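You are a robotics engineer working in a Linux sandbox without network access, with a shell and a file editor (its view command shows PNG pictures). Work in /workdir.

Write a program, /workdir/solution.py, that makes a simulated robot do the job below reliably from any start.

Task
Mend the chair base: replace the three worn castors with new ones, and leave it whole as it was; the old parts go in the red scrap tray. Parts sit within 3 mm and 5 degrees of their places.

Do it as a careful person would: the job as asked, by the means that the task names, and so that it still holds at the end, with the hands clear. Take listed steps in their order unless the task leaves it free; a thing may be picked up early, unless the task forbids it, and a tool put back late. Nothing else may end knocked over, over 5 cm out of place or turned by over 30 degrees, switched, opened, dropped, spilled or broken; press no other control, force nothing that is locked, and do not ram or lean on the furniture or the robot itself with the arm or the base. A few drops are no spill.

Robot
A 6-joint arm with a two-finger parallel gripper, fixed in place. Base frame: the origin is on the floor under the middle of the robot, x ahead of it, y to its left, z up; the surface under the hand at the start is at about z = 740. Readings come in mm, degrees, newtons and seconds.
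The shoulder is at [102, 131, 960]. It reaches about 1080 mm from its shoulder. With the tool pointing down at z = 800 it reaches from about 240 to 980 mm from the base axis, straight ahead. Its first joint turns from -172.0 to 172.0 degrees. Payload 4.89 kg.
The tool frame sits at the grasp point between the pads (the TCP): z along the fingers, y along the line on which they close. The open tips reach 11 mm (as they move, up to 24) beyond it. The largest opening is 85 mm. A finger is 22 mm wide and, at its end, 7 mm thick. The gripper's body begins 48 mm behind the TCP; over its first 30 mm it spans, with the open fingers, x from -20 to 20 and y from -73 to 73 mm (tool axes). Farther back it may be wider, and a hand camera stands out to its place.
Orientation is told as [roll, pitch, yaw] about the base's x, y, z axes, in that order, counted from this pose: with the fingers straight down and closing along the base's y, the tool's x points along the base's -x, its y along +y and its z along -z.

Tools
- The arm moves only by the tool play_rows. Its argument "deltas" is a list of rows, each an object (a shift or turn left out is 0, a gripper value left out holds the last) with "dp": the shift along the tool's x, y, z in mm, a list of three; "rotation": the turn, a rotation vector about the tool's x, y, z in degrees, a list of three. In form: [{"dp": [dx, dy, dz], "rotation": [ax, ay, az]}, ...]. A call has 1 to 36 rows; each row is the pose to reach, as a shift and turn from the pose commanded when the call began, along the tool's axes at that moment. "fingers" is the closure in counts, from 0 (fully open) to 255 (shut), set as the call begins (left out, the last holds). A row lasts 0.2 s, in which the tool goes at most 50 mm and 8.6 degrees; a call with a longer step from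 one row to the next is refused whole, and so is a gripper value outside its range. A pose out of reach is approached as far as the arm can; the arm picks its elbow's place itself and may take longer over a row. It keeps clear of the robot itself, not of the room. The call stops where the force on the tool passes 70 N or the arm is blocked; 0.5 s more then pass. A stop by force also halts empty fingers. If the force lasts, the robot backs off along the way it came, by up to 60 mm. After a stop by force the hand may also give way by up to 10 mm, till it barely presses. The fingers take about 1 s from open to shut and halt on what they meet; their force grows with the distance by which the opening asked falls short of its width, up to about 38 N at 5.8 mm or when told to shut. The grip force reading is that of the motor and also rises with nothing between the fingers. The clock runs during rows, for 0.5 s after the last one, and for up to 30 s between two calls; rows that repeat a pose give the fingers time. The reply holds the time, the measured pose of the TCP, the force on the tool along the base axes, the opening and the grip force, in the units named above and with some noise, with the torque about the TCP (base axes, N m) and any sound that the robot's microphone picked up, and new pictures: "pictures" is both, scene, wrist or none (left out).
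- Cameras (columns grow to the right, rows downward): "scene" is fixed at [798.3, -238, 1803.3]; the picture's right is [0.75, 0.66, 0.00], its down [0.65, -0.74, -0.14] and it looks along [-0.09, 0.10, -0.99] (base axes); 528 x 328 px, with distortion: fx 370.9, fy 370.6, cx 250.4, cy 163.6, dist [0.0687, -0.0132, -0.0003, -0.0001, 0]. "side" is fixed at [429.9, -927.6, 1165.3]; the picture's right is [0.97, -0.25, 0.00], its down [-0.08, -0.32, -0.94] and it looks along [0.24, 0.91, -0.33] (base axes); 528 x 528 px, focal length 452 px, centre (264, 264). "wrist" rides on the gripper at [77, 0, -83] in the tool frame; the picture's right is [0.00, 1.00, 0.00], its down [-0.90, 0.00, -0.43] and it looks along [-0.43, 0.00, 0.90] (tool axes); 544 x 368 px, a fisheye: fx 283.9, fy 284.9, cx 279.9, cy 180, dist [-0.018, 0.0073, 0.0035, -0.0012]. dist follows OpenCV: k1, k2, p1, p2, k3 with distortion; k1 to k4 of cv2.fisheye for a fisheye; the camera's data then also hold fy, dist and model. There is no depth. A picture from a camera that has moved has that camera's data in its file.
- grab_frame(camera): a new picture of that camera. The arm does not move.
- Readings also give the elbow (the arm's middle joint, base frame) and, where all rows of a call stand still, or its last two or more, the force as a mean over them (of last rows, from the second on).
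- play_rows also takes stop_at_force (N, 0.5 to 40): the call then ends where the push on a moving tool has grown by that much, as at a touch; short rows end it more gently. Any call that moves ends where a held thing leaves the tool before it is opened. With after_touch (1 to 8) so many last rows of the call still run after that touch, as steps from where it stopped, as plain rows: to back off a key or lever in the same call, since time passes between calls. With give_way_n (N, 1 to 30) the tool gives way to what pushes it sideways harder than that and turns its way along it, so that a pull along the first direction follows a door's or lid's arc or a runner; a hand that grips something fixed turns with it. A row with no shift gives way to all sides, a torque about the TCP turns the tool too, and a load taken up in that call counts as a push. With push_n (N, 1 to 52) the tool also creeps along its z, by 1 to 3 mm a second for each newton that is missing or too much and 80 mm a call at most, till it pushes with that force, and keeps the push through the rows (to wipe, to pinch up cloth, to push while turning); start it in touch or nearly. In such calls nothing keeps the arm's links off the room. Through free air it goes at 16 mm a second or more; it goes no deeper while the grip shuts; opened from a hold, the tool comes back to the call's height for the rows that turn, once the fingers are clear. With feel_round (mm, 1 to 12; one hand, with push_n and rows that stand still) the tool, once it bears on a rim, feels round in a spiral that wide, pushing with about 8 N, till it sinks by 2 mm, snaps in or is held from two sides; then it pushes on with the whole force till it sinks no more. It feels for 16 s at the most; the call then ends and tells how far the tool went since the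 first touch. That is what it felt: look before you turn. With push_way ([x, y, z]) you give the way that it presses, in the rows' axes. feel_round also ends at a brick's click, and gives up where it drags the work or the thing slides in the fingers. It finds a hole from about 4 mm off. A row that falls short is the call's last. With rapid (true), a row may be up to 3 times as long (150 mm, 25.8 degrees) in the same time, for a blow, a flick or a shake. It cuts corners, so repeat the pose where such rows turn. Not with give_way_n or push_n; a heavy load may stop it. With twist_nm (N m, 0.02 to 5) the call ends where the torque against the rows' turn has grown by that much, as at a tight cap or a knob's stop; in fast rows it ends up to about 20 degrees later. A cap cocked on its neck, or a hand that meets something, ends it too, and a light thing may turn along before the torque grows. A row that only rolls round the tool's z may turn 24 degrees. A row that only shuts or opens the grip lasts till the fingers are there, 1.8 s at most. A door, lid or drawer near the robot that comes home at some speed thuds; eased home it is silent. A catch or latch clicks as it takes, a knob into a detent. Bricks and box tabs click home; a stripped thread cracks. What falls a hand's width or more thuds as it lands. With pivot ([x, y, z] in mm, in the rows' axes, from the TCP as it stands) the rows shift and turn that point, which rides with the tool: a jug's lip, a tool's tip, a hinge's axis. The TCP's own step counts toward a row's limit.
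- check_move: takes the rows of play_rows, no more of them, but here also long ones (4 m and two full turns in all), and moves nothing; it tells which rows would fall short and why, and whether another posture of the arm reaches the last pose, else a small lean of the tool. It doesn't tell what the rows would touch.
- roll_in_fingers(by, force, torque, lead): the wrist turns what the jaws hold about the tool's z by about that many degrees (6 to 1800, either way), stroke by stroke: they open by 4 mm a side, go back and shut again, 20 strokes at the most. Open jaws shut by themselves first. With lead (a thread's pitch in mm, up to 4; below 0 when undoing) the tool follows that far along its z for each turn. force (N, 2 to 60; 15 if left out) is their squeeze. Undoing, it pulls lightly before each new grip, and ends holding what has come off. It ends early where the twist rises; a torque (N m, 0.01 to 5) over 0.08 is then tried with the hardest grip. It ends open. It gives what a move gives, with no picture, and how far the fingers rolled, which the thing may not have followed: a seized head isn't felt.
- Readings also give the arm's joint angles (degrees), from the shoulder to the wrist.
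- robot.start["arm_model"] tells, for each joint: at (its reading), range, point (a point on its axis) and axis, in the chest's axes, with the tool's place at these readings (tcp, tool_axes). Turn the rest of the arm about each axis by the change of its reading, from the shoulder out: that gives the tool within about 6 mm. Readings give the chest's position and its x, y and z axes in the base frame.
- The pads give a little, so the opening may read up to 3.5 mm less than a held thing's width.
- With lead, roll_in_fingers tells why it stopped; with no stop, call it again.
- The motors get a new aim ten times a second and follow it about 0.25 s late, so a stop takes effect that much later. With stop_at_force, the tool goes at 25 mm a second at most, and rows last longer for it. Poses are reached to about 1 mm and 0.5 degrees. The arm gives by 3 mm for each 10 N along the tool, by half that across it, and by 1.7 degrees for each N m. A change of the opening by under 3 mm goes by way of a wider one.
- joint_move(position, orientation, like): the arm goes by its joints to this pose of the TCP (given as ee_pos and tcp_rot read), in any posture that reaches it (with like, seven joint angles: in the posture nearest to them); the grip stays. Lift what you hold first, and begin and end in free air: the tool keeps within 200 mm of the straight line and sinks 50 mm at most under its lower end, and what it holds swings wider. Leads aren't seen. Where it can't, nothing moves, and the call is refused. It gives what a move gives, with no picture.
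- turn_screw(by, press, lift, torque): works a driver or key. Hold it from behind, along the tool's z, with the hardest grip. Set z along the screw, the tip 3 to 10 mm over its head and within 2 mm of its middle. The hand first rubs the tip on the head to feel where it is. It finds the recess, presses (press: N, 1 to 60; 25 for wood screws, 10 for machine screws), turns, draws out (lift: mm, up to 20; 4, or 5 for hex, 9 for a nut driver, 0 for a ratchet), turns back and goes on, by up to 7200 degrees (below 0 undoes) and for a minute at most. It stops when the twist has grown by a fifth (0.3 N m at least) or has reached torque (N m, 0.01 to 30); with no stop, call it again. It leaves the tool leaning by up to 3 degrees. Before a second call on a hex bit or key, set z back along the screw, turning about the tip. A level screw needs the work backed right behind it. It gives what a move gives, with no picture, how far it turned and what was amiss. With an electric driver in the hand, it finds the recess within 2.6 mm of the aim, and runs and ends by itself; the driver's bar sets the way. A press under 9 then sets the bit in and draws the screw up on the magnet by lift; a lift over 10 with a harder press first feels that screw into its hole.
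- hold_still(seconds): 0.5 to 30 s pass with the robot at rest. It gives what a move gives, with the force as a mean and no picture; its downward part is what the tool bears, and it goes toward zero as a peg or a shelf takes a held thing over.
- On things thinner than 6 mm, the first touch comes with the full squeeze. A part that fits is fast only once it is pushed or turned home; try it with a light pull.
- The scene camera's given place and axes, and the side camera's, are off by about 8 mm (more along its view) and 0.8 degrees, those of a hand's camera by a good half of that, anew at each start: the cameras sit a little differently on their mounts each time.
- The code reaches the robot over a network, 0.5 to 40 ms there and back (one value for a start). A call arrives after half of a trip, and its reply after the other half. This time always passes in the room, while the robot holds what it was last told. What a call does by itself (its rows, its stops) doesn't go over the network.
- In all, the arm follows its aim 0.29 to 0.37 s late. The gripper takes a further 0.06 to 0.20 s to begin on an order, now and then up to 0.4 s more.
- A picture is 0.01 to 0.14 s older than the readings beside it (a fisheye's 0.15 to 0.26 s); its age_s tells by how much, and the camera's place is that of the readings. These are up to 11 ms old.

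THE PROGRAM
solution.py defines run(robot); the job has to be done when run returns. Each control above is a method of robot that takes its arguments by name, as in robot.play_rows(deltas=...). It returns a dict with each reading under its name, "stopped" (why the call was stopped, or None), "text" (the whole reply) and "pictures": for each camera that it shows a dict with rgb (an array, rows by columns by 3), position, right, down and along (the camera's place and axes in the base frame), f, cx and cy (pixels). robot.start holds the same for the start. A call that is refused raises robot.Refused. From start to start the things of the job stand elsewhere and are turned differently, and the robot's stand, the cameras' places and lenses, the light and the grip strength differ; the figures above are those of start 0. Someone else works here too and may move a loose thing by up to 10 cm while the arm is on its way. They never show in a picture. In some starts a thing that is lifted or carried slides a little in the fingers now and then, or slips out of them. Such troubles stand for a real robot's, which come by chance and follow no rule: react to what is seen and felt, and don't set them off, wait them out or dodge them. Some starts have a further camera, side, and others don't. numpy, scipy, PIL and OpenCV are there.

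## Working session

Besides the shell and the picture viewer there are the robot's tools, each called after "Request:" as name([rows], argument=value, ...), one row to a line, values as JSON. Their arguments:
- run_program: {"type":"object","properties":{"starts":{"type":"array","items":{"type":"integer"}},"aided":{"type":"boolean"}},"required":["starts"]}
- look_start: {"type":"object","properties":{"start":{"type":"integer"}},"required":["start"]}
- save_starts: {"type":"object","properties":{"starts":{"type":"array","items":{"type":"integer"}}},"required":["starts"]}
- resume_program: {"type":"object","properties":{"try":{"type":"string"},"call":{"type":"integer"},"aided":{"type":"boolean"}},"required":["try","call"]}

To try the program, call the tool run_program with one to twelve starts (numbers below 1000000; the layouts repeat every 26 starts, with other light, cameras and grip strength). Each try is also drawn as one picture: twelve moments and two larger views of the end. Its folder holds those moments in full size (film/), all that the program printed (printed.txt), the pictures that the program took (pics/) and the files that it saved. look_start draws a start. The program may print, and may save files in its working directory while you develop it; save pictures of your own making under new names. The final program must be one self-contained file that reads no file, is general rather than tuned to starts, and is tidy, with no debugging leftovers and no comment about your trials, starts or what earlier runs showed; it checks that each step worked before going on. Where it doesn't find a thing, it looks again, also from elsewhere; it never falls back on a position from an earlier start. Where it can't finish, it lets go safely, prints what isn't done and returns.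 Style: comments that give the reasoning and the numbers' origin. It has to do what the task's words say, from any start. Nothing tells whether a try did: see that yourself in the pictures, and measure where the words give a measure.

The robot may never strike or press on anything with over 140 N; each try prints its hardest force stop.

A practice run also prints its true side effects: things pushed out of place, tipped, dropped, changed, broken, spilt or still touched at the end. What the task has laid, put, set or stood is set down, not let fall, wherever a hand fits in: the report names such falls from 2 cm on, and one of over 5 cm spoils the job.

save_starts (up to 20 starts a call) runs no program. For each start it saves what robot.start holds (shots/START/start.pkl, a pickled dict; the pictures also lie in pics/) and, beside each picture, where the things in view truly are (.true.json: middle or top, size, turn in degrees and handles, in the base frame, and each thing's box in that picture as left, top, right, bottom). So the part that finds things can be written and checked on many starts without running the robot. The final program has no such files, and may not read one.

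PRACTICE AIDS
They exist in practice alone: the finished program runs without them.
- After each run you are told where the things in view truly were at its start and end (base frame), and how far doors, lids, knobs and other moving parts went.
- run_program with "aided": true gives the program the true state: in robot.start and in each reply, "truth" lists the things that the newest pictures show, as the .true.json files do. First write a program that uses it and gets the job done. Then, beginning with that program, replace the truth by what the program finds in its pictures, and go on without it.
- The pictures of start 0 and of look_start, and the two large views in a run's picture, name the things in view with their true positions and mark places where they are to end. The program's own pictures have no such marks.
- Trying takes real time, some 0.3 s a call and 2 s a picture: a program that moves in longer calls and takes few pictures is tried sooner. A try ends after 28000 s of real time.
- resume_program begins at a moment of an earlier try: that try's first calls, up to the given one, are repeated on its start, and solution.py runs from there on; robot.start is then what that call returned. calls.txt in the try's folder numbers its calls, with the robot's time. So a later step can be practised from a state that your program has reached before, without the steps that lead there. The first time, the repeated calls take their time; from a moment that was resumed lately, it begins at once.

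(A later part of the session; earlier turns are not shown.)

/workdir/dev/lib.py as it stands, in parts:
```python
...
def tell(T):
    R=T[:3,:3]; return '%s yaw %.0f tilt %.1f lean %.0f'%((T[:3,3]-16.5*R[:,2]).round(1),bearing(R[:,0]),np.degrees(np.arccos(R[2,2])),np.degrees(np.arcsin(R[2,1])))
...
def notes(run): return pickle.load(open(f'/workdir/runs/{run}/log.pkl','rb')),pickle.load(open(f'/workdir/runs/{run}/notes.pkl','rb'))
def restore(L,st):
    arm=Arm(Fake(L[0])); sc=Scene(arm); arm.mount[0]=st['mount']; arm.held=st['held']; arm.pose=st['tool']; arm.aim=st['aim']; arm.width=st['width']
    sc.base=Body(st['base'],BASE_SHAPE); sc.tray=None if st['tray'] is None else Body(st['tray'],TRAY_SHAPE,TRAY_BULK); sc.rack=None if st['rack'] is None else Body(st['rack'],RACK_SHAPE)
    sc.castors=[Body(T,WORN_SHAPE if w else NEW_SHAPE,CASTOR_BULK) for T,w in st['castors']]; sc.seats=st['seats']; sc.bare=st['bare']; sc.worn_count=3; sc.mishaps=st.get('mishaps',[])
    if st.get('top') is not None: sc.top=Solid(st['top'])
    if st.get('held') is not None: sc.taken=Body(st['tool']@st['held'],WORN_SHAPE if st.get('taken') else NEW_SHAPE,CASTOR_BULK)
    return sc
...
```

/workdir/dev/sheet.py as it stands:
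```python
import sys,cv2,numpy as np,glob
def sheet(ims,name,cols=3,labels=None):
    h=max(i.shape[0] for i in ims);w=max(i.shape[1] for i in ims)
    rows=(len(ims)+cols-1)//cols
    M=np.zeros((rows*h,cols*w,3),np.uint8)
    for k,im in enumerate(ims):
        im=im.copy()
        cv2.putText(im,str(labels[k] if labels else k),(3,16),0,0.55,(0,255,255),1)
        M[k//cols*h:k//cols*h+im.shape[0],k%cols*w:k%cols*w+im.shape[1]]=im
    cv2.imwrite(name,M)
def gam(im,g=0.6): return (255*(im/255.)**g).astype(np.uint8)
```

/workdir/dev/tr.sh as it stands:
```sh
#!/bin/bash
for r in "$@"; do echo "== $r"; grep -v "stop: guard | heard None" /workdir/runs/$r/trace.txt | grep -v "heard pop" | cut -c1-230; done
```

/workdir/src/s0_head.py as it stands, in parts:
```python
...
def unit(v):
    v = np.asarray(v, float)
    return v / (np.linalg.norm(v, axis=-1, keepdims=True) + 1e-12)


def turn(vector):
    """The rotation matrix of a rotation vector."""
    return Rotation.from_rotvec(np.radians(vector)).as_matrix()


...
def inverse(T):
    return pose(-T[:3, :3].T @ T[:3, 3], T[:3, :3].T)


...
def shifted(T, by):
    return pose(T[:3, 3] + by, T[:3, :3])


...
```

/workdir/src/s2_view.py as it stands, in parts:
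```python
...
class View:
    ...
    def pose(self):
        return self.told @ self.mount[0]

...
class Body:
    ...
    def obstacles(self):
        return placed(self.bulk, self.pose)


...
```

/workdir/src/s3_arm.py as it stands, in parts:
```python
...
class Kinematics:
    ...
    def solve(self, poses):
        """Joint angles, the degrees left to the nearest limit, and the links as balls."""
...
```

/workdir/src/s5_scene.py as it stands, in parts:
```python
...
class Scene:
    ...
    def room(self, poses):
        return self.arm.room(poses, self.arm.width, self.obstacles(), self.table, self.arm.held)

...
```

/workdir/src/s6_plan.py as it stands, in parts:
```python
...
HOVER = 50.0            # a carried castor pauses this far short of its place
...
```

```bash
cd /workdir; grep -v "heard pop" runs/018_start74/trace.txt | head -30 | cut -c1-220; echo; dev/tr.sh 018_start64 | sed -n '/DEV DROP/,$p' | head -60 | cut -c1-200
```

```text
[20 321s] stock: base [ 605.2 -185.7  740.4] mount [ 4.3 -3.1 -1.1] tray [585.4  34.3 740.4] top [ 297.6 -598.8] [939.2 428.9] rack [ 399.5 -409.5  740.4] bare 476
[20 321s]     new [ 486.9 -310.3  763.1] yaw 162.6 tilt 41.5 lean -0.0
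[20 321s]     new [ 693.8 -323.3  773.5] yaw 77.1 tilt 117.8 lean -0.0
[20 321s]     new [ 617.5 -459.1  762.9] yaw -73.8 tilt 41.9 lean 0.6
[20 321s]     seated ['N0.3/0.0', 'W0.6/0.1', 'W0.4/0.0', 'W0.4/0.0', 'N0.5/0.0']
[20 442s] plan [531.2  61.  880.2] c1.6 r0.4 g0.3 w46/66 lean 20>22 out1 tilt>42
[27 482s] taken worn c1.6 g0.3 w 45.9 lean 20
[34 509s] in hand: shift [ 1.  -1.   1.3] turn [ 0.1 -6.9 -0. ] tip [-4.6 -1.1 -3.5] [487.7   7.4 813.6] yaw -15.5 tilt 49.2 lean -0.0 | true d=[ 1.7 -1.6  1.6] yaw -15.0 tilt 42
[34 635s] plan [475.3  10.9 824.7] none
[34 636s] take_stock TROUBLE there is no free way
[34 636s] take_stock TROUBLE there is no free way
[34 637s] take_stock TROUBLE there is no free way
[34 638s] take_stock TROUBLE there is no free way
[34 639s] take_stock TROUBLE there is no free way
[34 640s] take_stock TROUBLE there is no free way
[34 641s] take_stock TROUBLE there is no free way
[34 642s] take_stock TROUBLE there is no free way
[34 643s] take_stock TROUBLE there is no free way
[34 644s] take_stock TROUBLE there is no free way
[34 645s] take_stock TROUBLE there is no free way
[34 646s] take_stock TROUBLE there is no free way
[34 648s] take_stock TROUBLE there is no free way
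[34 649s] take_stock TROUBLE there is no free way
[35 681s]    stop: guard | heard None at [470.3, 14.0, 827.7] F [-0.5, 0.6, 0.5] w 45.9
[37 686s] let go [487.2   8.3 802.1] yaw -15.5 tilt 49.2 lean -0.0
[38 687s] end, robot time 150.9 pictures 13

[106 765s] DEV DROP at [525.5 173.2 894.1]
[125 839s] stock: base [704.7 -85.2 740. ] mount [-5.9  0.2  8.6] tray [553.3 163.4 740. ] top [ 400.6 -495.8] [1042.2  528.9] rack [ 548.  -218.8  740. ] bare 417
[125 839s]     new [ 735.5 -289.8  762.2] yaw 2.8 tilt 41.5 lean 0.3
[125 839s]     new [ 432.9 -289.4  762.9] yaw 168.9 tilt 92.0 lean -88.0
[125 839s]     worn [568.   79.  766.1] yaw -165.8 tilt 42.9 lean -0.8
[125 839s]     worn [537.3 245.9 766.8] yaw -166.5 tilt 41.9 lean -1.5
[125 839s]     worn [535.4 159.1 766.3] yaw -111.9 tilt 41.9 lean -0.2
[125 839s]     new [446.  112.5 769.2] yaw 141.8 tilt 86.7 lean -0.1
[125 839s]     seated ['N0.6/0.1', 'N0.9/0.4']
[125 841s] plan [ 724.2 -290.4  774.9] c0.4 r0.0 g0.0 w46/66 lean 2>40 out1 tilt>0
[125 859s] plan [ 429.6 -306.1  762.3] c4.5 r0.8 g0.7 w60/80 lean 8>10 out1 tilt>90
[125 869s] plan [432.4 122.7 770.2] c1.6 r0.7 g0.1 w46/66 lean 17>70 out1 tilt>0
[129 901s] measured 2 [ 735.6 -288.9  762.8] yaw 2.8 tilt 41.9 lean 0.3 | true d=[-0.4  0.1  0.8] yaw 3.0 tilt 42
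[129 904s] plan [ 724.3 -289.6  775.5] c0.4 r0.0 g0.0 w46/66 lean 2>40 out1 tilt>0
[133 911s] confirmed [ 735.5 -288.8  762.9] yaw 2.7 tilt 41.9 lean 0.4 | true d=[-0.5  0.2  0.9] yaw 3.0 tilt 42
[138 925s] taken new c0.4 g0.0 w 45.9 lean 2
[141 954s] in hand: shift [ 0.4  0.4 -0. ] turn [ 0.2  1.  -0. ] tip [ 0.9  0.3 -0.9] [629.7 160.  912.1] yaw -90.1 tilt 1.0 lean -0.1 | true d=[-0.3 -1.   1.1] yaw -90.0 tilt 0
[146 975s]    stop: guard | heard snap at [630.7, 160.7, 879.8] F [0.6, 0.0, 0.1] w 45.9
[148 978s] stays True [ 0.7 -1.1 -3.5]
[150 983s] let go [630.3 160.2 862.6] yaw -89.8 tilt 0.6 lean 0.1
[150 1006s] plan [ 429.6 -306.1  762.3] c4.5 r0.8 g0.7 w60/80 lean 8>10 out1 tilt>90
[150 1043s] plan [432.4 122.7 770.2] c2.0 r0.7 g0.1 w46/66 lean 17>70 out1 tilt>0
[155 1074s] measured 2 [446.4 112.4 769.4] yaw 150.2 tilt 87.3 lean 0.3 | true d=[-0.6 -0.6  0.4] yaw 142.0 tilt 88
[155 1094s] plan [432.8 122.7 770.2] c2.1 r0.8 g0.1 w46/66 lean 17>70 out1 tilt>0
[159 1103s] confirmed [446.5 112.6 769.4] yaw 162.7 tilt 87.3 lean 1.0 | true d=[-0.5 -0.4  0.4] yaw 142.0 tilt 88
[165 1116s] taken new c2.1 g0.1 w 46.0 lean 17
[166 1125s] deliver TROUBLE a move ended 34 mm short
[176 1191s] stock: base [704.7 -85.2 740. ] mount [-5.9  0.2  8.6] tray [553.4 163.8 740. ] top [ 400.6 -495.8] [1042.2  528.9] rack [ 547.4 -218.4  740. ] bare 349
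[176 1191s]     new [ 432.8 -288.1  763.6] yaw 170.2 tilt 90.0 lean -89.9
[176 1191s]     worn [568.4  79.1 767.7] yaw -166.6 tilt 42.6 lean 0.3
[176 1191s]     worn [537.4 245.7 767.9] yaw -166.0 tilt 41.5 lean -1.7
[176 1191s]     worn [535.6 159.1 767. ] yaw -112.4 tilt 41.8 lean -0.0
[176 1191s]     seated ['N0.4/0.0', 'N0.5/0.1', 'N1.0/0.0']
[176 1191s] plan [ 745.8 -245.6 1028.2] c1.4 r0.1 g0.1 w46/None lean 17>70 out1 tilt>0
[177 1207s] deliver TROUBLE a move ended 51 mm short
[187 1256s] stock: base [704.7 -85.2 740. ] mount [-5.9  0.2  8.6] tray [553.4 163.7 740. ] top [ 400.6 -495.8] [1042.2  528.9] rack [ 547.7 -218.4  740. ] bare 350
[187 1256s]     new [ 432.6 -288.5  762.9] yaw 170.4 tilt 90.3 lean -89.6
[187 1256s]     worn [568.2  79.5 767.8] yaw -166.0 tilt 43.1 lean -0.5
[187 1256s]     worn [537.3 245.7 768.1] yaw -165.9 tilt 41.7 lean -1.8
[187 1256s]     worn [535.3 158.9 767.6] yaw -112.2 tilt 43.8 lean -0.3
[187 1256s]     seated ['N0.6/0.2', 'N0.7/0.1', 'N0.8/0.3']
[187 1256s] plan [ 745.6 -244.7 1029.7] c1.4 r0.1 g0.1 w46/None lean 18>70 out1 tilt>0
[188 1270s] deliver TROUBLE a move ended 51 mm short
[198 1324s] stock: base [704.7 -85.2 740. ] mount [-5.9  0.2  8.6] tray [553.4 163.5 740. ] top [ 400.6 -495.8] [1042.2  528.9] rack [ 547.7 -218.3  740. ] bare 350
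[198 1324s]     new [ 432.5 -288.5  762.8] yaw 170.4 tilt 89.9 lean -89.9
[198 1324s]     worn [568.2  79.3 767.3] yaw -166.5 tilt 42.9 lean -0.2
[198 1324s]     worn [537.  246.  767.2] yaw -166.2 tilt 42.1 lean -1.6
[198 1324s]     worn [535.2 158.9 766.8] yaw -112.0 tilt 43.2 lean -0.3
[198 1324s]     seated ['N0.5/0.0', 'N0.6/0.2', 'N0.7/0.2']
[198 1324s] plan [ 744.5 -246.1 1030.5] c1.4 r0.1 g0.1 w46/None lean 18>70 out1 tilt>0
[199 1339s] deliver TROUBLE a move ended 51 mm short
[209 1392s] stock: base [704.7 -85.2 740. ] mount [-5.9  0.2  8.6] tray [553.5 163.4 740. ] top [ 400.6 -495.8] [1042.2  528.9] rack [ 547.9 -218.6  740. ] bare 347
[209 1392s]     new [ 432.4 -289.   762.7] yaw 169.9 tilt 90.4 lean -89.4
[209 1392s]     worn [568.4  79.4 767.1] yaw -165.5 tilt 42.6 lean -0.3
[209 1392s]     worn [537.1 245.7 767.8] yaw -166.1 tilt 40.9 lean -2.0
[209 1392s]     worn [535.4 159.4 767.1] yaw -111.9 tilt 41.2 lean -0.1
[209 1392s]     seated ['N1.1/0.1', 'N0.8/0.5', 'N0.8/0.4']
[209 1392s] plan [ 746.4 -244.9 1030.9] c1.4 r0.1 g0.1 w46/None lean 17>70 out1 tilt>0
[210 1407s] deliver TROUBLE a move ended 50 mm short
[220 1456s] stock: base [704.7 -85.2 740. ] mount [-5.9  0.2  8.6] tray [553.3 163.4 740. ] top [ 400.6 -495.8] [1042.2  528.9] rack [ 547.8 -218.4  740. ] bare 348
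```

View /workdir/runs/018_start74/film.png

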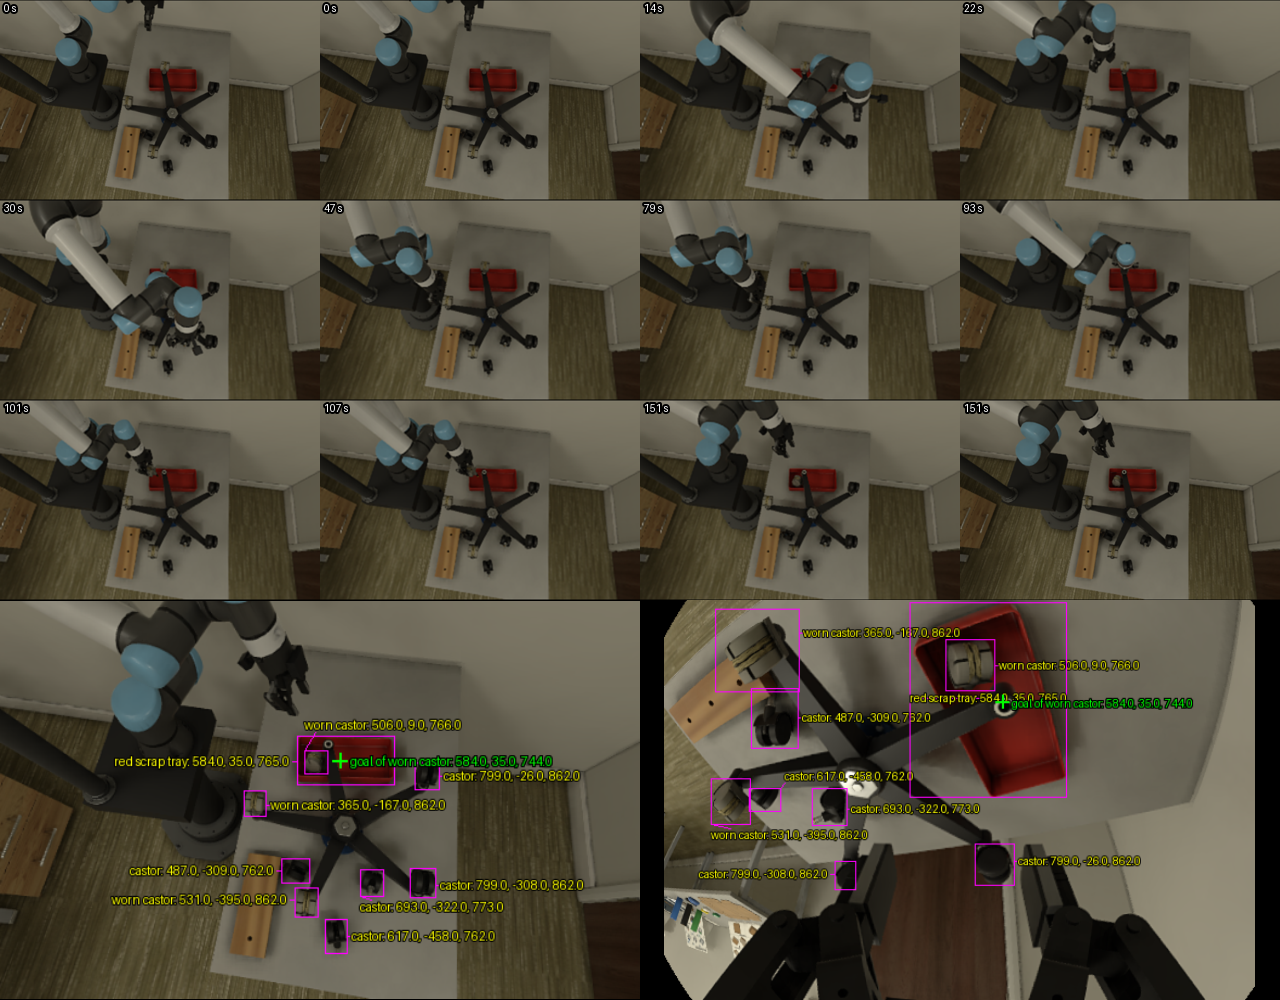

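```bash
cd /workdir/dev && export OMP_NUM_THREADS=1 OPENBLAS_NUM_THREADS=1; python3 - <<'E'
from lib import *
L,N=notes('018_start74')
st=[s for s in N if s['name']=='plan_worn'][-1]; sc=restore(L,st); arm=sc.arm; T=arm.aim
print('gap',sc.room([T]), 'hand only',arm.room([T],arm.width,sc.obstacles(),sc.table), 'spare',arm.kinematics.solve(T[None])[:2])
for way in (Z,-T[:3,2],unit(Z-T[:3,2])):
    line=[shifted(T,f*way) for f in range(8,161,8)]; print(way,sc.room(line).round(1))
d=[s for s in N if s['name']=='deliver'][-1]; print(tell(d['args'][0]),d['args'][1])
for n in range(27,35): print(n,L[n].get('ee_pos'),L[n].get('tcp_rot'))
L,N=notes('018_start64')
for n in (165,166,177): 
    d=L[n]; print(n,d['ee_pos'],d['tcp_rot'],d['joint angles'],d['stopped']); print(d['text'][-400:]); 
st=[s for s in N if s['name']=='deliver' and s['call']==176][0]; sc=restore(L,st); arm=sc.arm; target,way=st['args'][:2]
G=shifted(target,HOVER*way)@inverse(arm.held); print(G,arm.kinematics.solve(G[None])[:2])
rows=L[177]['asked'][1]['deltas']; P=np.array([st['aim']@pose(r['dp'],turn(r['rotation'])) for r in rows]); q,sp,_=arm.kinematics.solve(P); print(np.c_[P[:,:3,3],q,sp].round())
print(L[0]['arm_model']['range'])
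E
```

```text
gap [4.33] hand only [18.] spare (array([[-17.59,   6.06, 150.07, 178.42,  89.22,  -1.89]]), array([13.93]))
[0. 0. 1.] [ 0.2  0.2  0.2  1.1  6.2 13.2 19.3 20.9 27.7 30.  30.  30.  30.  30.  30.  30.  30.  30.  30.  30. ]
[-0.37  0.1   0.93] [ 2.8  5.4  8.  10.6 13.2 16.1 19.6 26.6 27.5 30.  30.  30.  30.  30.  30.  30.  30.  30.  30.  30. ]
[-0.19  0.05  0.98] [ 1.5  2.8  4.2  5.5  7.9 14.2 19.5 23.7 28.7 30.  30.  30.  30.  30.  30.  30.  30.  30.  30.  30. ]
[505.2   4.1 766.7] yaw -16 tilt 42.3 lean 0 [-0.37  0.1   0.93]
27 [532.2, 55.4, 937.2] [-0.2, 20.2, -90.2]
28 [446.2, 20.8, 898.7] [0.1, -22.3, -15.4]
29 [453.1, 17.8, 883.8] [0.1, -22.3, -15.5]
30 None None
31 [448.3, 20.6, 898.8] [0.1, -22.3, -15.5]
32 [448.1, 20.5, 897.4] [0.1, -22.3, -15.5]
33 [470.8, 13.1, 839.2] [0.1, -22.3, -15.5]
34 None None
165 [432.3, 125.0, 827.7] [0.4, 17.1, 143.0] [6.2, 6.5, 0.0, 145.0, 164.0, 101.9, -138.0] None
.2
ee_pos: [432.3, 125.0, 827.7]
tcp_rot: [0.4, 17.1, 143.0]
ft_force: [0.5, -0.5, 0.4]
wrist_torque: [-0.01, 0.03, 0.02]
grip_width: 46.0
grasp_force: 38.0
joint angles: [6.2, 6.5, 0.0, 145.0, 164.0, 101.9, -138.0]
elbow: [105.9, 9.2, 1383.8]
joints allow a turn about the tool's z of: [310.0, -30.0]
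chest position: [-0.1, 0.2, 959.9]
chest axes: [[1.0, 0.0, 0.0], [0.0, 1.0, 0.0], [0.0, 0.0, 1.0]]
166 [460.4, -30.5, 917.4] [-46.7, -48.4, -32.4] [7.3, 13.6, 0.0, 133.8, 138.9, 152.5, 66.8] None
6.0
grasp_force: 38.0
joint angles: [7.3, 13.6, 0.0, 133.8, 138.9, 152.5, 66.8]
elbow: [156.3, 20.0, 1372.9]
out of reach, approached as far as the arm can: row 28 (row 28: the arm would meet the robot's body; short by 5.0 mm and 5.0 degrees)
joints allow a turn about the tool's z of: [110.0, -240.0]
chest position: [-0.1, 0.2, 959.9]
chest axes: [[1.0, 0.0, 0.0], [0.0, 1.0, 0.0], [0.0, 0.0, 1.0]]
177 [505.1, -87.3, 946.8] [-31.6, -57.4, -52.4] [-0.8, 15.2, 0.0, 129.5, 149.1, 152.6, 66.5] None
46.0
grasp_force: 37.9
joint angles: [-0.8, 15.2, 0.0, 129.5, 149.1, 152.6, 66.5]
elbow: [169.8, 4.7, 1369.9]
out of reach, approached as far as the arm can: row 28 (row 28: the arm would meet the robot's body; short by 12.0 mm and 5.0 degrees)
joints allow a turn about the tool's z of: [0.0, -240.0]
chest position: [-0.1, 0.2, 959.9]
chest axes: [[1.0, 0.0, 0.0], [0.0, 1.0, 0.0], [0.0, 0.0, 1.0]]
[[  0.     1.    -0.   464.66]
 [  0.34  -0.    -0.94 -60.62]
 [ -0.94   0.    -0.34 931.91]
 [  0.     0.     0.     1.  ]] (array([[  4.54,  15.44, 132.89, 136.07, 159.51, 103.07]]), array([6.49]))
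[[ 742. -241. 1036.  -27.   25.   80.  120.  100. -146.   29.]
 [ 737. -237. 1033.  -26.   25.   82.  122.  101. -140.   35.]
 [ 728. -232. 1030.  -26.   23.   84.  123.  103. -133.   42.]
 [ 720. -226. 1027.  -25.   22.   87.  125.  104. -125.   50.]
 [ 711. -221. 1024.  -24.   21.   89.  127.  106. -117.   58.]
 [ 702. -215. 1021.  -24.   20.   92.  129.  107. -110.   59.]
 [ 694. -210. 1018.  -23.   19.   94.  131.  109. -102.   57.]
 [ 685. -204. 1014.  -22.   19.   96.  132.  111.  -94.   55.]
 [ 677. -198. 1011.  -21.   18.   98.  134.  113.  -87.   53.]
 [ 668. -193. 1008.  -21.   17.  100.  136.  115.  -79.   51.]
 [ 659. -187. 1005.  -20.   17.  102.  137.  117.  -71.   49.]
 [ 651. -182. 1001.  -19.   16.  104.  139.  119.  -64.   47.]
 [ 642. -176.  998.  -18.   15.  106.  140.  121.  -56.   45.]
 [ 633. -170.  995.  -17.   15.  108.  142.  123.  -48.   43.]
 [ 624. -165.  992.  -16.   15.  110.  143.  125.  -40.   41.]
 [ 616. -159.  988.  -15.   14.  112.  145.  127.  -32.   39.]
 [ 607. -153.  985.  -14.   14.  114.  146.  129.  -24.   37.]
 [ 598. -147.  982.  -13.   14.  115.  147.  131.  -16.   35.]
 [ 589. -141.  978.  -11.   14.  117.  148.  134.   -8.   32.]
 [ 579. -135.  975.  -10.   14.  119.  149.  136.    0.   30.]
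 [ 570. -129.  971.   -9.   14.  120.  150.  138.    9.   28.]
 [ 561. -123.  968.   -8.   14.  122.  151.  141.   17.   25.]
 [ 551. -117.  964.   -7.   14.  123.  152.  143.   26.   23.]
 [ 541. -110.  960.   -5.   15.  125.  152.  145.   35.   21.]
 [ 530. -103.  956.   -4.   15.  126.  152.  148.   44.   18.]
 [ 520.  -96.  952.   -3.   15.  128.  151.  150.   54.   16.]
 [ 508.  -89.  948.   -1.   15.  129.  150.  152.   64.   14.]
 [ 496.  -81.  944.    0.   15.  130.  147.  155.   75.   11.]
 [ 482.  -72.  938.    2.   16.  132.  143.  157.   88.    9.]
 [ 471.  -65.  934.    4.   15.  133.  139.  159.   98.    7.]
 [ 465.  -61.  932.    5.   15.  133.  136.  160.  103.    6.]
 [ 465.  -61.  932.    5.   15.  133.  136.  160.  103.    6.]]
[[-170.0, 170.0], [-95.0, 112.0], [0.0, 0.0], [2.0, 164.0], [-66.0, 273.0], [-170.0, 170.0], [-175.0, 175.0]]
```

```bash
cd /workdir; ls; wc -l src/*; cat dev/build.sh; cat src/s0_head* src/s1_parts*
```

```text
dev
pics
runs
shots
solution.py
src
src_bak1
src_bak2
src_bak3
src_bak4
start0
trace.txt
   143 src/s0_head.py
   134 src/s1_parts.py
   235 src/s2_view.py
   244 src/s3_arm.py
   374 src/s4_find.py
   395 src/s5_scene.py
   405 src/s6_plan.py
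   302 src/s7_job.py
  2232 total
#!/bin/bash
# build.sh [extra dev file appended]
cd /workdir; cat src/s[0-9]*.py $1 > solution.py
import collections
import contextlib
import functools
import itertools

import cv2
import numpy as np
from scipy.spatial import ConvexHull
from scipy.spatial.distance import cdist
from scipy.spatial.transform import Rotation

X, Y, Z = np.eye(3)


# ---------------------------------------------------------------- poses
# A pose is a 4 x 4 matrix; lengths are mm and angles degrees throughout.

def unit(v):
    v = np.asarray(v, float)
    return v / (np.linalg.norm(v, axis=-1, keepdims=True) + 1e-12)


def turn(vector):
    """The rotation matrix of a rotation vector."""
    return Rotation.from_rotvec(np.radians(vector)).as_matrix()


def turn_of(matrix):
    """The rotation vector of a rotation matrix."""
    return np.degrees(Rotation.from_matrix(matrix).as_rotvec())


def pose(place=(0, 0, 0), axes=np.eye(3)):
    T = np.eye(4)
    T[:3, :3], T[:3, 3] = axes, place
    return T


def inverse(T):
    return pose(-T[:3, :3].T @ T[:3, 3], T[:3, :3].T)


def apply(T, points):
    return np.asarray(points, float) @ T[:3, :3].T + T[:3, 3]


def shifted(T, by):
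    return pose(T[:3, 3] + by, T[:3, :3])


def nudged(T, step):
    """T after a shift step[:3] and a turn step[3:] about its own origin, both in the outer axes."""
    return pose(T[:3, 3] + step[:3], turn(step[3:]) @ T[:3, :3])


def apart(A, B):
    """Distance and angle between two poses."""
    return np.linalg.norm(A[:3, 3] - B[:3, 3]), np.linalg.norm(turn_of(A[:3, :3].T @ B[:3, :3]))


def between(A, B, share):
    return pose(A[:3, 3] + share * (B[:3, 3] - A[:3, 3]), A[:3, :3] @ turn(share * turn_of(A[:3, :3].T @ B[:3, :3])))


def heading(angle):
    return np.array([np.cos(np.radians(angle)), np.sin(np.radians(angle)), 0.0 * angle])


def bearing(v):
    return np.degrees(np.arctan2(v[1], v[0]))


def best_of(pairs):
    """The pair whose first item, its score, is highest."""
    return max(pairs, key=lambda pair: pair[0])


# ---------------------------------------------------------------- solids

class Solid:
    """A convex body: corners for outlines, faces for sight lines and clearance.

    tone tells how its outline shows: DARK (black plastic) gets brighter outwards, WARM (red or
    wood) gets bluer outwards, PALE may go either way; None only hides things or is in the way.
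    """
    DARK, PALE, WARM = 1, 2, 3

    def __init__(self, corners, tone=None, faces=None):
        self.corners, self.tone = np.asarray(corners, float), tone
        if faces is None:
            faces = ConvexHull(self.corners).equations
            faces = faces[np.unique(faces.round(3) + 0.0, axis=0, return_index=True)[1]]
        self.faces = faces
        self.low, self.high = self.corners.min(0), self.corners.max(0)
        self.middle = (self.low + self.high) / 2
        self.radius = np.linalg.norm(self.corners - self.middle, axis=1).max()

    def at(self, T):
        normals = self.faces[:, :3] @ T[:3, :3].T
        return Solid(apply(T, self.corners), self.tone,
                     np.column_stack([normals, self.faces[:, 3] - normals @ T[:3, 3]]))

    def distance(self, points):
        """Never more than the true distance; below zero inside."""
        return (points @ self.faces[:, :3].T + self.faces[:, 3]).max(-1)

    def entry(self, eye, rays):
        """How far each unit ray from eye runs before it enters; inf where it passes by."""
        out = np.full(len(rays), np.inf)
        to = self.middle - eye
        along = rays @ to
        near = np.flatnonzero((to @ to - along ** 2 < self.radius ** 2) & (along > -self.radius))
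        if len(near):
            slope = rays[near] @ self.faces[:, :3].T
            slope[slope == 0] = 1e-12
            t = -(self.faces[:, :3] @ eye + self.faces[:, 3]) / slope
            enter = np.where(slope < 0, t, -np.inf).max(1)
            leave = np.where(slope > 0, t, np.inf).min(1)
            out[near] = np.where((enter < leave) & (leave > 0), enter, np.inf)
        return out


def placed(solids, T):
    return [s.at(T) for s in solids]


def first_hit(solids, eye, rays):
    out = np.full(len(rays), np.inf)
    for s in solids:
        out = np.minimum(out, s.entry(eye, rays))
    return out


def box(xs, ys, zs):
    return np.array(list(itertools.product(xs, ys, zs)), float)


def lathe(profile, axis=2, about=(0, 0, 0), sides=28, arc=None):
    """Corners of a body of revolution; profile lists (radius, place along the axis)."""
    angles = np.radians(np.linspace(*arc, sides) if arc else np.arange(sides) * 360.0 / sides)
    first, second = [np.eye(3)[k] for k in range(3) if k != axis]
    ring = np.outer(np.cos(angles), first) + np.outer(np.sin(angles), second)
    return np.concatenate([r * ring + h * np.eye(3)[axis] for r, h in profile]) + about


# ---------------------------------------------------------------- the parts
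# Dimensions come from fitting these shapes to calibrated close-up pictures.

TABLE = 740.0           # the task's rough height of the surface; the survey measures it
STEM_X = 18.0           # a castor's frame: origin mid-axle, y along the axle, stem towards -z
STEM_TIP = np.array([STEM_X, 0, -58.0])
CASTOR_WIDTH = 46.0     # across the wheels' faces
STEM_DEPTH = 21.5       # how far the stem goes into its socket
LEG_LENGTH = 240.0      # hub to socket
SOCKET_TOP = 102.5      # over the table
SEATED = 139.5          # a seated castor's axle over the table
TRAY = np.array([139.0, 64.0, 50.0])     # half length, half width, height
TRAY_FLOOR = 4.0
RACK = np.array([128.0, 45.0, 28.0])
# A castor with a level axle rests at these tilts from stem-down, with its axle this high.
RESTS = {42.3: 34.5, 71.0: 29.4, 117.0: 25.3, 146.0: 25.0}


def castor_shape(tone, hub, pieces=1):
    """Stem, neck and web, then the wheels and the hood. In one piece the hood is a full half drum."""
    wheel = [(24.8, 7.9), (24.8, 20.2), (23.3, 21.5), (16.0, 23.2)]
    web = np.concatenate([lathe([(4.8, -22), (4.8, 6)], about=(23.7, 0, 0), sides=8),
                          lathe([(hub, -4.5), (hub, 4.5)], axis=1, sides=12)])
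    hood, arcs = list(itertools.product((27, 29.4), (-22.8, 22.8))), np.linspace(184.7, 355.3, pieces + 1)
    return [Solid(lathe([(5.4, -35), (5.4, -56), (3.9, -58)], about=(STEM_X, 0, 0), sides=12), Solid.PALE),
            Solid(lathe([(9.6, -35), (9.6, -22)], about=(STEM_X, 0, 0), sides=14), tone),
            Solid(web, tone),
            Solid(lathe(wheel, axis=1, sides=24), tone),
            Solid(lathe([(r, -y) for r, y in wheel], axis=1, sides=24), tone),
            *(Solid(lathe(hood, axis=1, sides=12 // pieces + 1, arc=arc), tone) for arc in zip(arcs, arcs[1:]))]


# A worn castor is grey, and tangled thread fills the gap between its wheels.
NEW_SHAPE, WORN_SHAPE = castor_shape(Solid.DARK, 5), castor_shape(Solid.PALE, 23)
NEAR_SHAPE = castor_shape(Solid.DARK, 5, 4)     # between the fingers, the hood's hollow shows
BLACK_PARTS, DRUM = NEW_SHAPE[1:], NEW_SHAPE[3:]
# A castor as an obstacle: wheels with hood, neck, stem.
CASTOR_BULK = [Solid(np.concatenate([lathe([(25.5, -23), (25.5, 23)], axis=1, sides=14),
                                     lathe([(30, -23), (30, 23)], axis=1, sides=8, arc=(184, 356))])),
               Solid(lathe([(10, -36), (10, -12)], about=(STEM_X, 0, 0), sides=8)),
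               Solid(lathe([(6, -36), (6, -58)], about=(STEM_X, 0, 0), sides=6))]


def base_shape():
    leg = np.concatenate([box([30], [-21.7, 21.7], [31.3, 73.8]), box([230], [-12.4, 12.4], [76.6, 94.0])])
    boss = lathe([(15.8, 71.6), (15.8, SOCKET_TOP - 0.3)], about=(LEG_LENGTH, 0, 0), sides=18)
    star = [Solid(c, Solid.DARK).at(pose(axes=turn(72 * k * Z))) for k in range(5) for c in (leg, boss)]
    return star + [Solid(lathe([(39, 0), (39, 92), (30, 102)], sides=12)),
                   Solid(lathe([(62, 0), (62, 13)], sides=16))]


def block(half_length, half_width, height, tone=None):
    return Solid(box([-half_length, half_length], [-half_width, half_width], [0, height]), tone)


BASE_SHAPE = base_shape()
RACK_SHAPE = [block(*RACK, Solid.WARM)]
TRAY_SHAPE = [Solid(np.concatenate([lathe([(8, 0), (10, TRAY[2])], sides=8, about=corner) for corner in
                                    box([10 - TRAY[0], TRAY[0] - 10], [10 - TRAY[1], TRAY[1] - 10], [0])]),
                    Solid.WARM)]
TRAY_BULK = ([block(TRAY[0], TRAY[1], TRAY_FLOOR)]
             + [block(2.5, TRAY[1], TRAY[2]).at(pose(s * (TRAY[0] - 1) * X)) for s in (1, -1)]
             + [block(TRAY[0], 2.5, TRAY[2]).at(pose(s * (TRAY[1] - 1) * Y)) for s in (1, -1)])
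# The robot's own dark plate, mast and foot, from the point where its first two axes meet.
STAND = [Solid(box([-190, 125], [-235, 140], [-230, -160])),
         Solid(lathe([(40, -160), (40, 900)], about=(-135, -172, 0), sides=10)),
         Solid(lathe([(85, -160), (85, 70)], sides=12))]


# ---------------------------------------------------------------- the hand

OPEN = 85.0


@functools.lru_cache(maxsize=None)
def finger_shapes(width):
    """The two fingers at an opening, in the tool frame. Each rides on a 57.5 mm parallelogram."""
    half = width / 2
    swing = np.arcsin((half - 5.7) / 57.5)
    joint = np.array([half + 7.5, 57.5 * np.cos(swing) - 77.5])
    crank = 0.575 - swing
    elbow = np.array([30.6 + 31.7 * np.cos(crank), -83.5 + 31.7 * np.sin(crank)])
    knuckle = joint + (18, -6.5)

    def link(ends, half_x, radius):
        return np.concatenate([lathe([(radius, -half_x), (radius, half_x)], axis=0, sides=8, about=(0, *e))
                               for e in ends])

    one = [box([-11, 11], [half, half + 7.5], [joint[1] + 7, joint[1] + 44.5]),
           box([-8, 8], [half + 4, half + 13], [joint[1], joint[1] + 38]),
           link([joint, (13.2, -77.5)], 19.5, 6.2),
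           link([joint, knuckle, elbow, (30.6, -83.5)], 14.5, 6.5)]
    return [Solid(c * (1, side, 1)) for side in (1, -1) for c in one]


PALM = [Solid(np.concatenate([box([-19, 19], [-20, 20], [-63]), box([-19, 19], [-43, 43], [-80, -100])])),
        Solid(box([-57, -36], [-15, 15], [-120, -76]))]
CAMERA_CUBE = Solid(box([-14, 14], [-14, 14], [-14, 14])).at(pose((83, 0, -95.5), turn(-25.5 * Y)))


def skin(solids, gap):
    """Points over the solids' surfaces, about gap apart, corners first."""
    out = []
    for s in solids:
        triangles = s.corners[ConvexHull(s.corners).simplices]
        shares = np.array([(a, b, 12 - a - b) for a in range(13) for b in range(13 - a)]) / 12
        points = np.concatenate([s.corners, (shares @ triangles).reshape(-1, 3)])
        while len(points):
            out.append(points[0])
            points = points[np.linalg.norm(points - points[0], axis=1) > gap]
    return np.array(out)


def balls(points, radius):
    return np.column_stack([points, np.full(len(points), float(radius))])


@functools.lru_cache(maxsize=None)
def hand_balls(width):
    """The hand as balls (x, y, z, radius) in the tool frame: fine at the tips, coarse further back."""
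    fingers = finger_shapes(width)
    body = [(0, 0, z) for z in range(-120, -290, -20)]
    # The task gives the body's front as 48 mm behind the TCP, nearer than it looks.
    front = box(np.arange(-18, 19, 9), np.arange(-18, 19, 9), [-50])
    return np.concatenate([balls(skin(fingers[0::4] + fingers[1::4], 7), 0),
                           balls(skin(fingers[2::4] + fingers[3::4], 11), 1.5),
                           balls(skin(PALM + [CAMERA_CUBE], 13), 2), balls(front, 4),
                           balls(body, 41), balls([(45, 0, -116), (60, 0, -108)], 10),
                           balls(lathe([(26, -98)], sides=8), 14)])


CASTOR_SKIN = skin(NEW_SHAPE[:2] + DRUM, 7)
```

```bash
cd /workdir; cat src/s3_arm*
```

```text
# ---------------------------------------------------------------- the arm

class Trouble(Exception):
    """A step did not work; the caller looks again and tries anew."""


class Kinematics:
    """Closed-form joint angles of the elbow-up, wrist-down posture in which the arm starts."""

    def __init__(self, start):
        model = start['arm_model']
        p = np.array(model['point'], float) + start['chest position']
        tcp = np.array(model['tcp'], float) + start['chest position']
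        side, along = np.array(model['axis'][1], float), np.array(model['tool_axes'][2], float)
        self.base = np.array([p[0, 0], p[0, 1], p[1, 2]])
        self.tool = (tcp - p[5]) @ along
        wrist = tcp - self.tool * along
        self.upper, self.fore, self.hand = (np.linalg.norm(np.cross(v, side))
                                            for v in (p[3] - p[1], p[4] - p[3], wrist - p[4]))
        self.shoulder_side, self.fore_side, self.wrist_side = ((v - self.base) @ side for v in (p[1], p[4], wrist))
        self.limits = np.delete(np.array(model['range'], float), 2, 0)
        # A nearly straight elbow and a nearly aligned wrist are singular, so both are kept away.
        self.limits[2, 0], self.limits[4] = 14, (14, 166)
        # Nothing is seen of the room behind, so the elbow stays within 370 mm of the first axis there.
        self.limits[1, 0] = -41

    def frame(self, places, along):
        """For tool places and directions: wrist centre, arm plane (out, side) and the wrist's link."""
        wrist = places - self.tool * along
        to = wrist - self.base
        radius = np.maximum(np.hypot(to[..., 0], to[..., 1]), self.wrist_side + 1e-6)
        first = np.arctan2(to[..., 1], to[..., 0]) - np.arcsin(self.wrist_side / radius)
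        out = np.stack([np.cos(first), np.sin(first), 0 * first], -1)
        side = np.cross(Z, out)
        return wrist, out, side, unit(np.cross(along, side))

    def solve(self, poses):
        """Joint angles, the degrees left to the nearest limit, and the links as balls."""
        x, along = poses[:, :3, 0], poses[:, :3, 2]
        wrist, out, side, link = self.frame(poses[:, :3, 3], along)
        end = wrist - self.hand * link
        r, h = ((end - self.base) * out).sum(1), end[:, 2] - self.base[2]
        bend = np.arccos(np.clip((r * r + h * h - self.upper ** 2 - self.fore ** 2)
                                 / (2 * self.upper * self.fore), -1, 1))
        lift = np.arctan2(r, h) - np.arctan2(self.fore * np.sin(bend), self.upper + self.fore * np.cos(bend))
        q = np.degrees(np.column_stack([
            np.arctan2(out[:, 1], out[:, 0]), lift, bend, lift + bend + np.arctan2(link[:, 2], (link * out).sum(1)),
            np.arccos(np.clip((along * side).sum(1), -1, 1)),
            np.arctan2((np.cross(-link, x) * along).sum(1), -(link * x).sum(1))]))
        spare = np.minimum(q - self.limits[:, 0], self.limits[:, 1] - q).min(1)
        elbow = self.base + self.upper * (np.sin(lift)[:, None] * out + np.cos(lift)[:, None] * Z)
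        inner = end + (self.fore_side - self.wrist_side) * side
        links = [(wrist - 45 * link, 52), (end + 25 * link, 58), (end - 25 * link, 58), ((end + inner) / 2, 55),
                 (inner - 25 * side, 62)] + [(inner + s * (elbow + self.fore_side * side - inner), 58)
                                             for s in (0, 0.15, 0.3, 0.5, 0.7, 0.85, 1)]
        # The hand and wrist must stay off the robot's own column and upper arm.
        shoulder = self.base + self.shoulder_side * side
        for point in (wrist, end, inner, poses[:, :3, 3] - 110 * along):
            for a, b in ((shoulder, elbow + self.shoulder_side * side), (self.base - 400 * Z, self.base + 20 * Z)):
                share = np.clip(((point - a) * (b - a)).sum(-1) / ((b - a) ** 2).sum(-1), 0, 1)
                gap = np.linalg.norm(point - a - share[:, None] * (b - a), axis=1)
                spare = np.where(gap < 165, -1, spare)
        return q, spare, np.stack([balls(*ball) for ball in links], 1)

    def leg(self, A, B, gap=12.0):
        """Poses from A (left out) to B. The last joint turns evenly, so it never crosses its limit."""
        roll = self.solve(np.array([A, B]))[0][:, 5]
        distance, angle = apart(A, B)
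        count = int(np.ceil(max(distance / gap, angle / 4, abs(roll[1] - roll[0]) / 4, 1)))
        share = np.arange(1, count + 1)[:, None] / count
        poses = np.tile(np.eye(4), (count, 1, 1))
        poses[:, :3, 3] = A[:3, 3] + share * (B[:3, 3] - A[:3, 3])
        if angle < 12 and abs(roll[1] - roll[0]) < 180:
            poses[:, :3, :3] = A[:3, :3] @ turn(share * turn_of(A[:3, :3].T @ B[:3, :3]))
            return poses
        along = unit(A[:3, 2] + share * (B[:3, 2] - A[:3, 2]))
        link = self.frame(poses[:, :3, 3], along)[3]
        roll = np.radians(roll[0] + share * (roll[1] - roll[0]))
        x = -np.cos(roll) * link - np.sin(roll) * np.cross(along, link)
        poses[:, :3, :3] = np.stack([x, np.cross(along, x), along], -1)
        return poses

    def path(self, stations, gap=12.0):
        return np.concatenate([stations[:1]] + [self.leg(a, b, gap) for a, b in zip(stations, stations[1:])])


FAR = 30.0      # clearances are not told apart beyond this


def clearance(world_balls, solids, table=-np.inf):
    """For each set of balls (sets by balls by 4): the least gap to the solids and the table."""
    sets, each = world_balls.shape[:2]
    flat = world_balls.reshape(-1, 4)
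    gaps = np.minimum(flat[:, 2] - flat[:, 3] - table, FAR)
    least, most = (flat[:, :3] - flat[:, 3:]).min(0) - FAR, (flat[:, :3] + flat[:, 3:]).max(0) + FAR
    solids = [s for s in solids if (s.high > least).all() and (s.low < most).all()]
    low = np.flatnonzero(flat[:, 2] - flat[:, 3] < max([s.high[2] for s in solids], default=-np.inf) + FAR)
    x, y, reach = flat[low, 0], flat[low, 1], flat[low, 3] + FAR
    for s in solids:
        near = low[(x + reach > s.low[0]) & (x - reach < s.high[0]) & (y + reach > s.low[1]) & (y - reach < s.high[1])]
        near = near[flat[near, 2] - flat[near, 3] < s.high[2] + FAR]
        gaps[near] = np.minimum(gaps[near], s.distance(flat[near, :3]) - flat[near, 3])
    return gaps.reshape(sets, each).min(1)


def lowest(poses, local_balls):
    """The height of the lowest of the balls, which are given in a moving frame, at each of its poses."""
    return (poses[:, 2, :3] @ local_balls[:, :3].T - local_balls[:, 3]).min(1) + poses[:, 2, 3]


def carried(poses, local_balls):
    """Balls given in a moving frame, at each of its poses."""
    out = np.empty((len(poses), len(local_balls), 4))
    out[..., :3] = local_balls[:, :3] @ poses[:, :3, :3].transpose(0, 2, 1) + poses[:, None, :3, 3]
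    out[..., 3] = local_balls[:, 3]
    return out


class Arm:
    """Moves the robot. Rows count from the commanded pose, so that pose is kept track of here."""
    DOWN = np.diag([-1.0, 1.0, -1.0])

    def __init__(self, robot):
        self.robot = robot
        self.kinematics = Kinematics(robot.start)
        self.mount = [np.eye(4)]
        self.sounds = []
        self.held = None        # the pose, in the tool frame, of the castor between the fingers
        self.held_width = 0.0
        self.read(robot.start)
        self.aim = self.pose
        self.camera = inverse(self.pose) @ View(robot.start['pictures']['wrist']).told

    def read(self, reply):
        self.pose = pose(reply['ee_pos'],
                         Rotation.from_euler('xyz', reply['tcp_rot'], degrees=True).as_matrix() @ self.DOWN)
        self.force = np.array(reply.get('mean force', reply['ft_force']), float)
        self.width = float(reply['grip_width'])
        self.squeeze = float(reply['grasp_force'])
        self.stopped = reply['stopped']
        self.sounds += [word for line in reply['text'].splitlines() if line.startswith('heard')
                        for word in ('snap', 'pop', 'thud') if word in line]

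    def play(self, poses, **options):
        """One call through the poses; tells whether it ran to its end."""
        back = inverse(self.aim)
        rows = [{'dp': (back @ T)[:3, 3].tolist(), 'rotation': turn_of((back @ T)[:3, :3]).tolist()} for T in poses]
        try:
            self.read(self.robot.play_rows(deltas=rows, **options))
        except self.robot.Refused as refusal:
            raise Trouble(f'a move was refused: {refusal}') from None
        if self.stopped:
            self.aim = self.pose if 'now the measured' in self.stopped else self.stopped_on([self.aim] + list(poses))
        else:
            self.aim = poses[-1]
        if self.held is not None and self.width < self.held_width - 8:
            self.held = None
            raise Trouble('a castor slipped out of the fingers')
        return not self.stopped

    def stopped_on(self, poses):
        """A stop leaves the commanded pose on the rows' line, as far along as the tool got."""
        here = self.pose[:3, 3]
        places = np.array([T[:3, 3] for T in poses])
        steps = np.diff(places, axis=0)
        shares = np.clip(((here - places[:-1]) * steps).sum(1) / ((steps ** 2).sum(1) + 1e-9), 0, 1)
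        line = [between(a, b, share) for a, b, share in zip(poses, poses[1:], shares)]
        return min(line, key=lambda T: np.dot(apart(T, self.pose), (1, 0.5)))

    def follow(self, stations, speed=180.0, guard=None):
        """Goes through the stations at up to speed mm/s; with guard, it stops at that many newtons."""
        path = self.kinematics.path([self.aim] + list(stations), gap=min(speed * 0.05, 4.0))
        # A row lasts 0.2 s and may turn 8.6 degrees; a degree is paced like 4.5 mm at full speed.
        steps = np.array([apart(a, b) for a, b in zip(path, path[1:])])
        time = np.concatenate([[0], np.cumsum(np.maximum(steps[:, 0] / (0.2 * speed), steps[:, 1] / 7.5) + 1e-9)])
        ramp = min(1.0, time[-1] / 4)
        marks = np.linspace(ramp, time[-1] - ramp, int(np.ceil(time[-1] - 2 * ramp)) + 1)
        rows = []
        for mark in [ramp / 3, *marks, time[-1] - ramp / 3]:
            k = min(np.searchsorted(time, mark), len(path) - 1)
            rows.append(between(path[k - 1], path[k], (mark - time[k - 1]) / (time[k] - time[k - 1])))
        rows += [path[-1]] * 2
        options = {} if guard is None else {'stop_at_force': guard}
        return all(self.play(rows[k:k + 36], **options) for k in range(0, len(rows), 36))

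    def go(self, stations, **options):
        """As follow, for a move that should meet nothing."""
        if not self.follow(stations, **options):
            raise Trouble(f'a move was cut short: {self.stopped}')
        distance, angle = apart(self.pose, self.aim)
        if distance > 2.5 or angle > 1:
            # The arm misses by 1 mm and 0.5 degrees at most, so track of the commanded pose was lost.
            self.aim = self.pose if angle > 0.6 else pose(self.pose[:3, 3], self.aim[:3, :3])
            if distance > 15 or not self.follow(stations[-1:], speed=25, guard=10):
                raise Trouble(f'a move ended {distance:.0f} mm short')

    def settle(self, T):
        """Takes out the millimetre by which the arm misses a pose."""
        for _ in range(2):
            distance, angle = apart(self.pose, T)
            if distance < 0.4 and angle < 0.3:
                return
            self.go([T @ inverse(self.pose) @ self.aim], speed=40)

    def feel_in(self, newtons):
        """Presses straight down and feels round, 5 mm wide, for a hole to sink into."""
        self.play([self.aim] * 5, push_n=newtons, feel_round=5, push_way=(-self.aim[2, :3]).tolist())
        if 'now the measured' not in (self.stopped or ''):
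            # The commanded pose crept along, and lies beyond the tool by the arm's give of 0.25 mm a newton.
            self.aim = pose(self.pose[:3, 3] - 0.25 * self.force, self.aim[:3, :3])

    def fingers(self, width):
        """Opens to a width, or shuts with the full force for 0. A count is a third of a millimetre."""
        counts = 255 if width == 0 else int(np.clip(round((OPEN - width) * 3), 0, 255))
        self.play([self.aim] * 5, fingers=counts)

    def view(self, camera='wrist', of_held=False):
        picture = self.robot.grab_frame(camera=camera)['pictures'][camera]
        if camera != 'wrist':
            return View(picture)
        hand = finger_shapes(round(self.width)) + PALM
        if self.held is not None and not of_held:
            hand += placed(CASTOR_BULK, self.held)
        return View(picture, self.mount, placed(hand, self.pose))

    @staticmethod
    def balls(width, held):
        """The hand, and the castor in it, in the tool frame."""
        hand = hand_balls(round(width))
        return hand if held is None else np.concatenate([hand, balls(apply(held, CASTOR_SKIN), 0)])

    def room(self, poses, width, solids, table, held=None):
        """The least gap of hand, arm and held castor at each pose; below zero where out of reach."""
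        poses = np.asarray(poses)
        _, spare, links = self.kinematics.solve(poses)
        gaps = np.where(spare > 3, clearance(links, solids, table), -FAR)
        local = self.balls(width, held)
        todo = np.flatnonzero(gaps > 0)
        for k in range(0, len(todo), 400):
            some = todo[k:k + 400]
            gaps[some] = np.minimum(gaps[some], clearance(carried(poses[some], local), solids, table))
        return gaps
```

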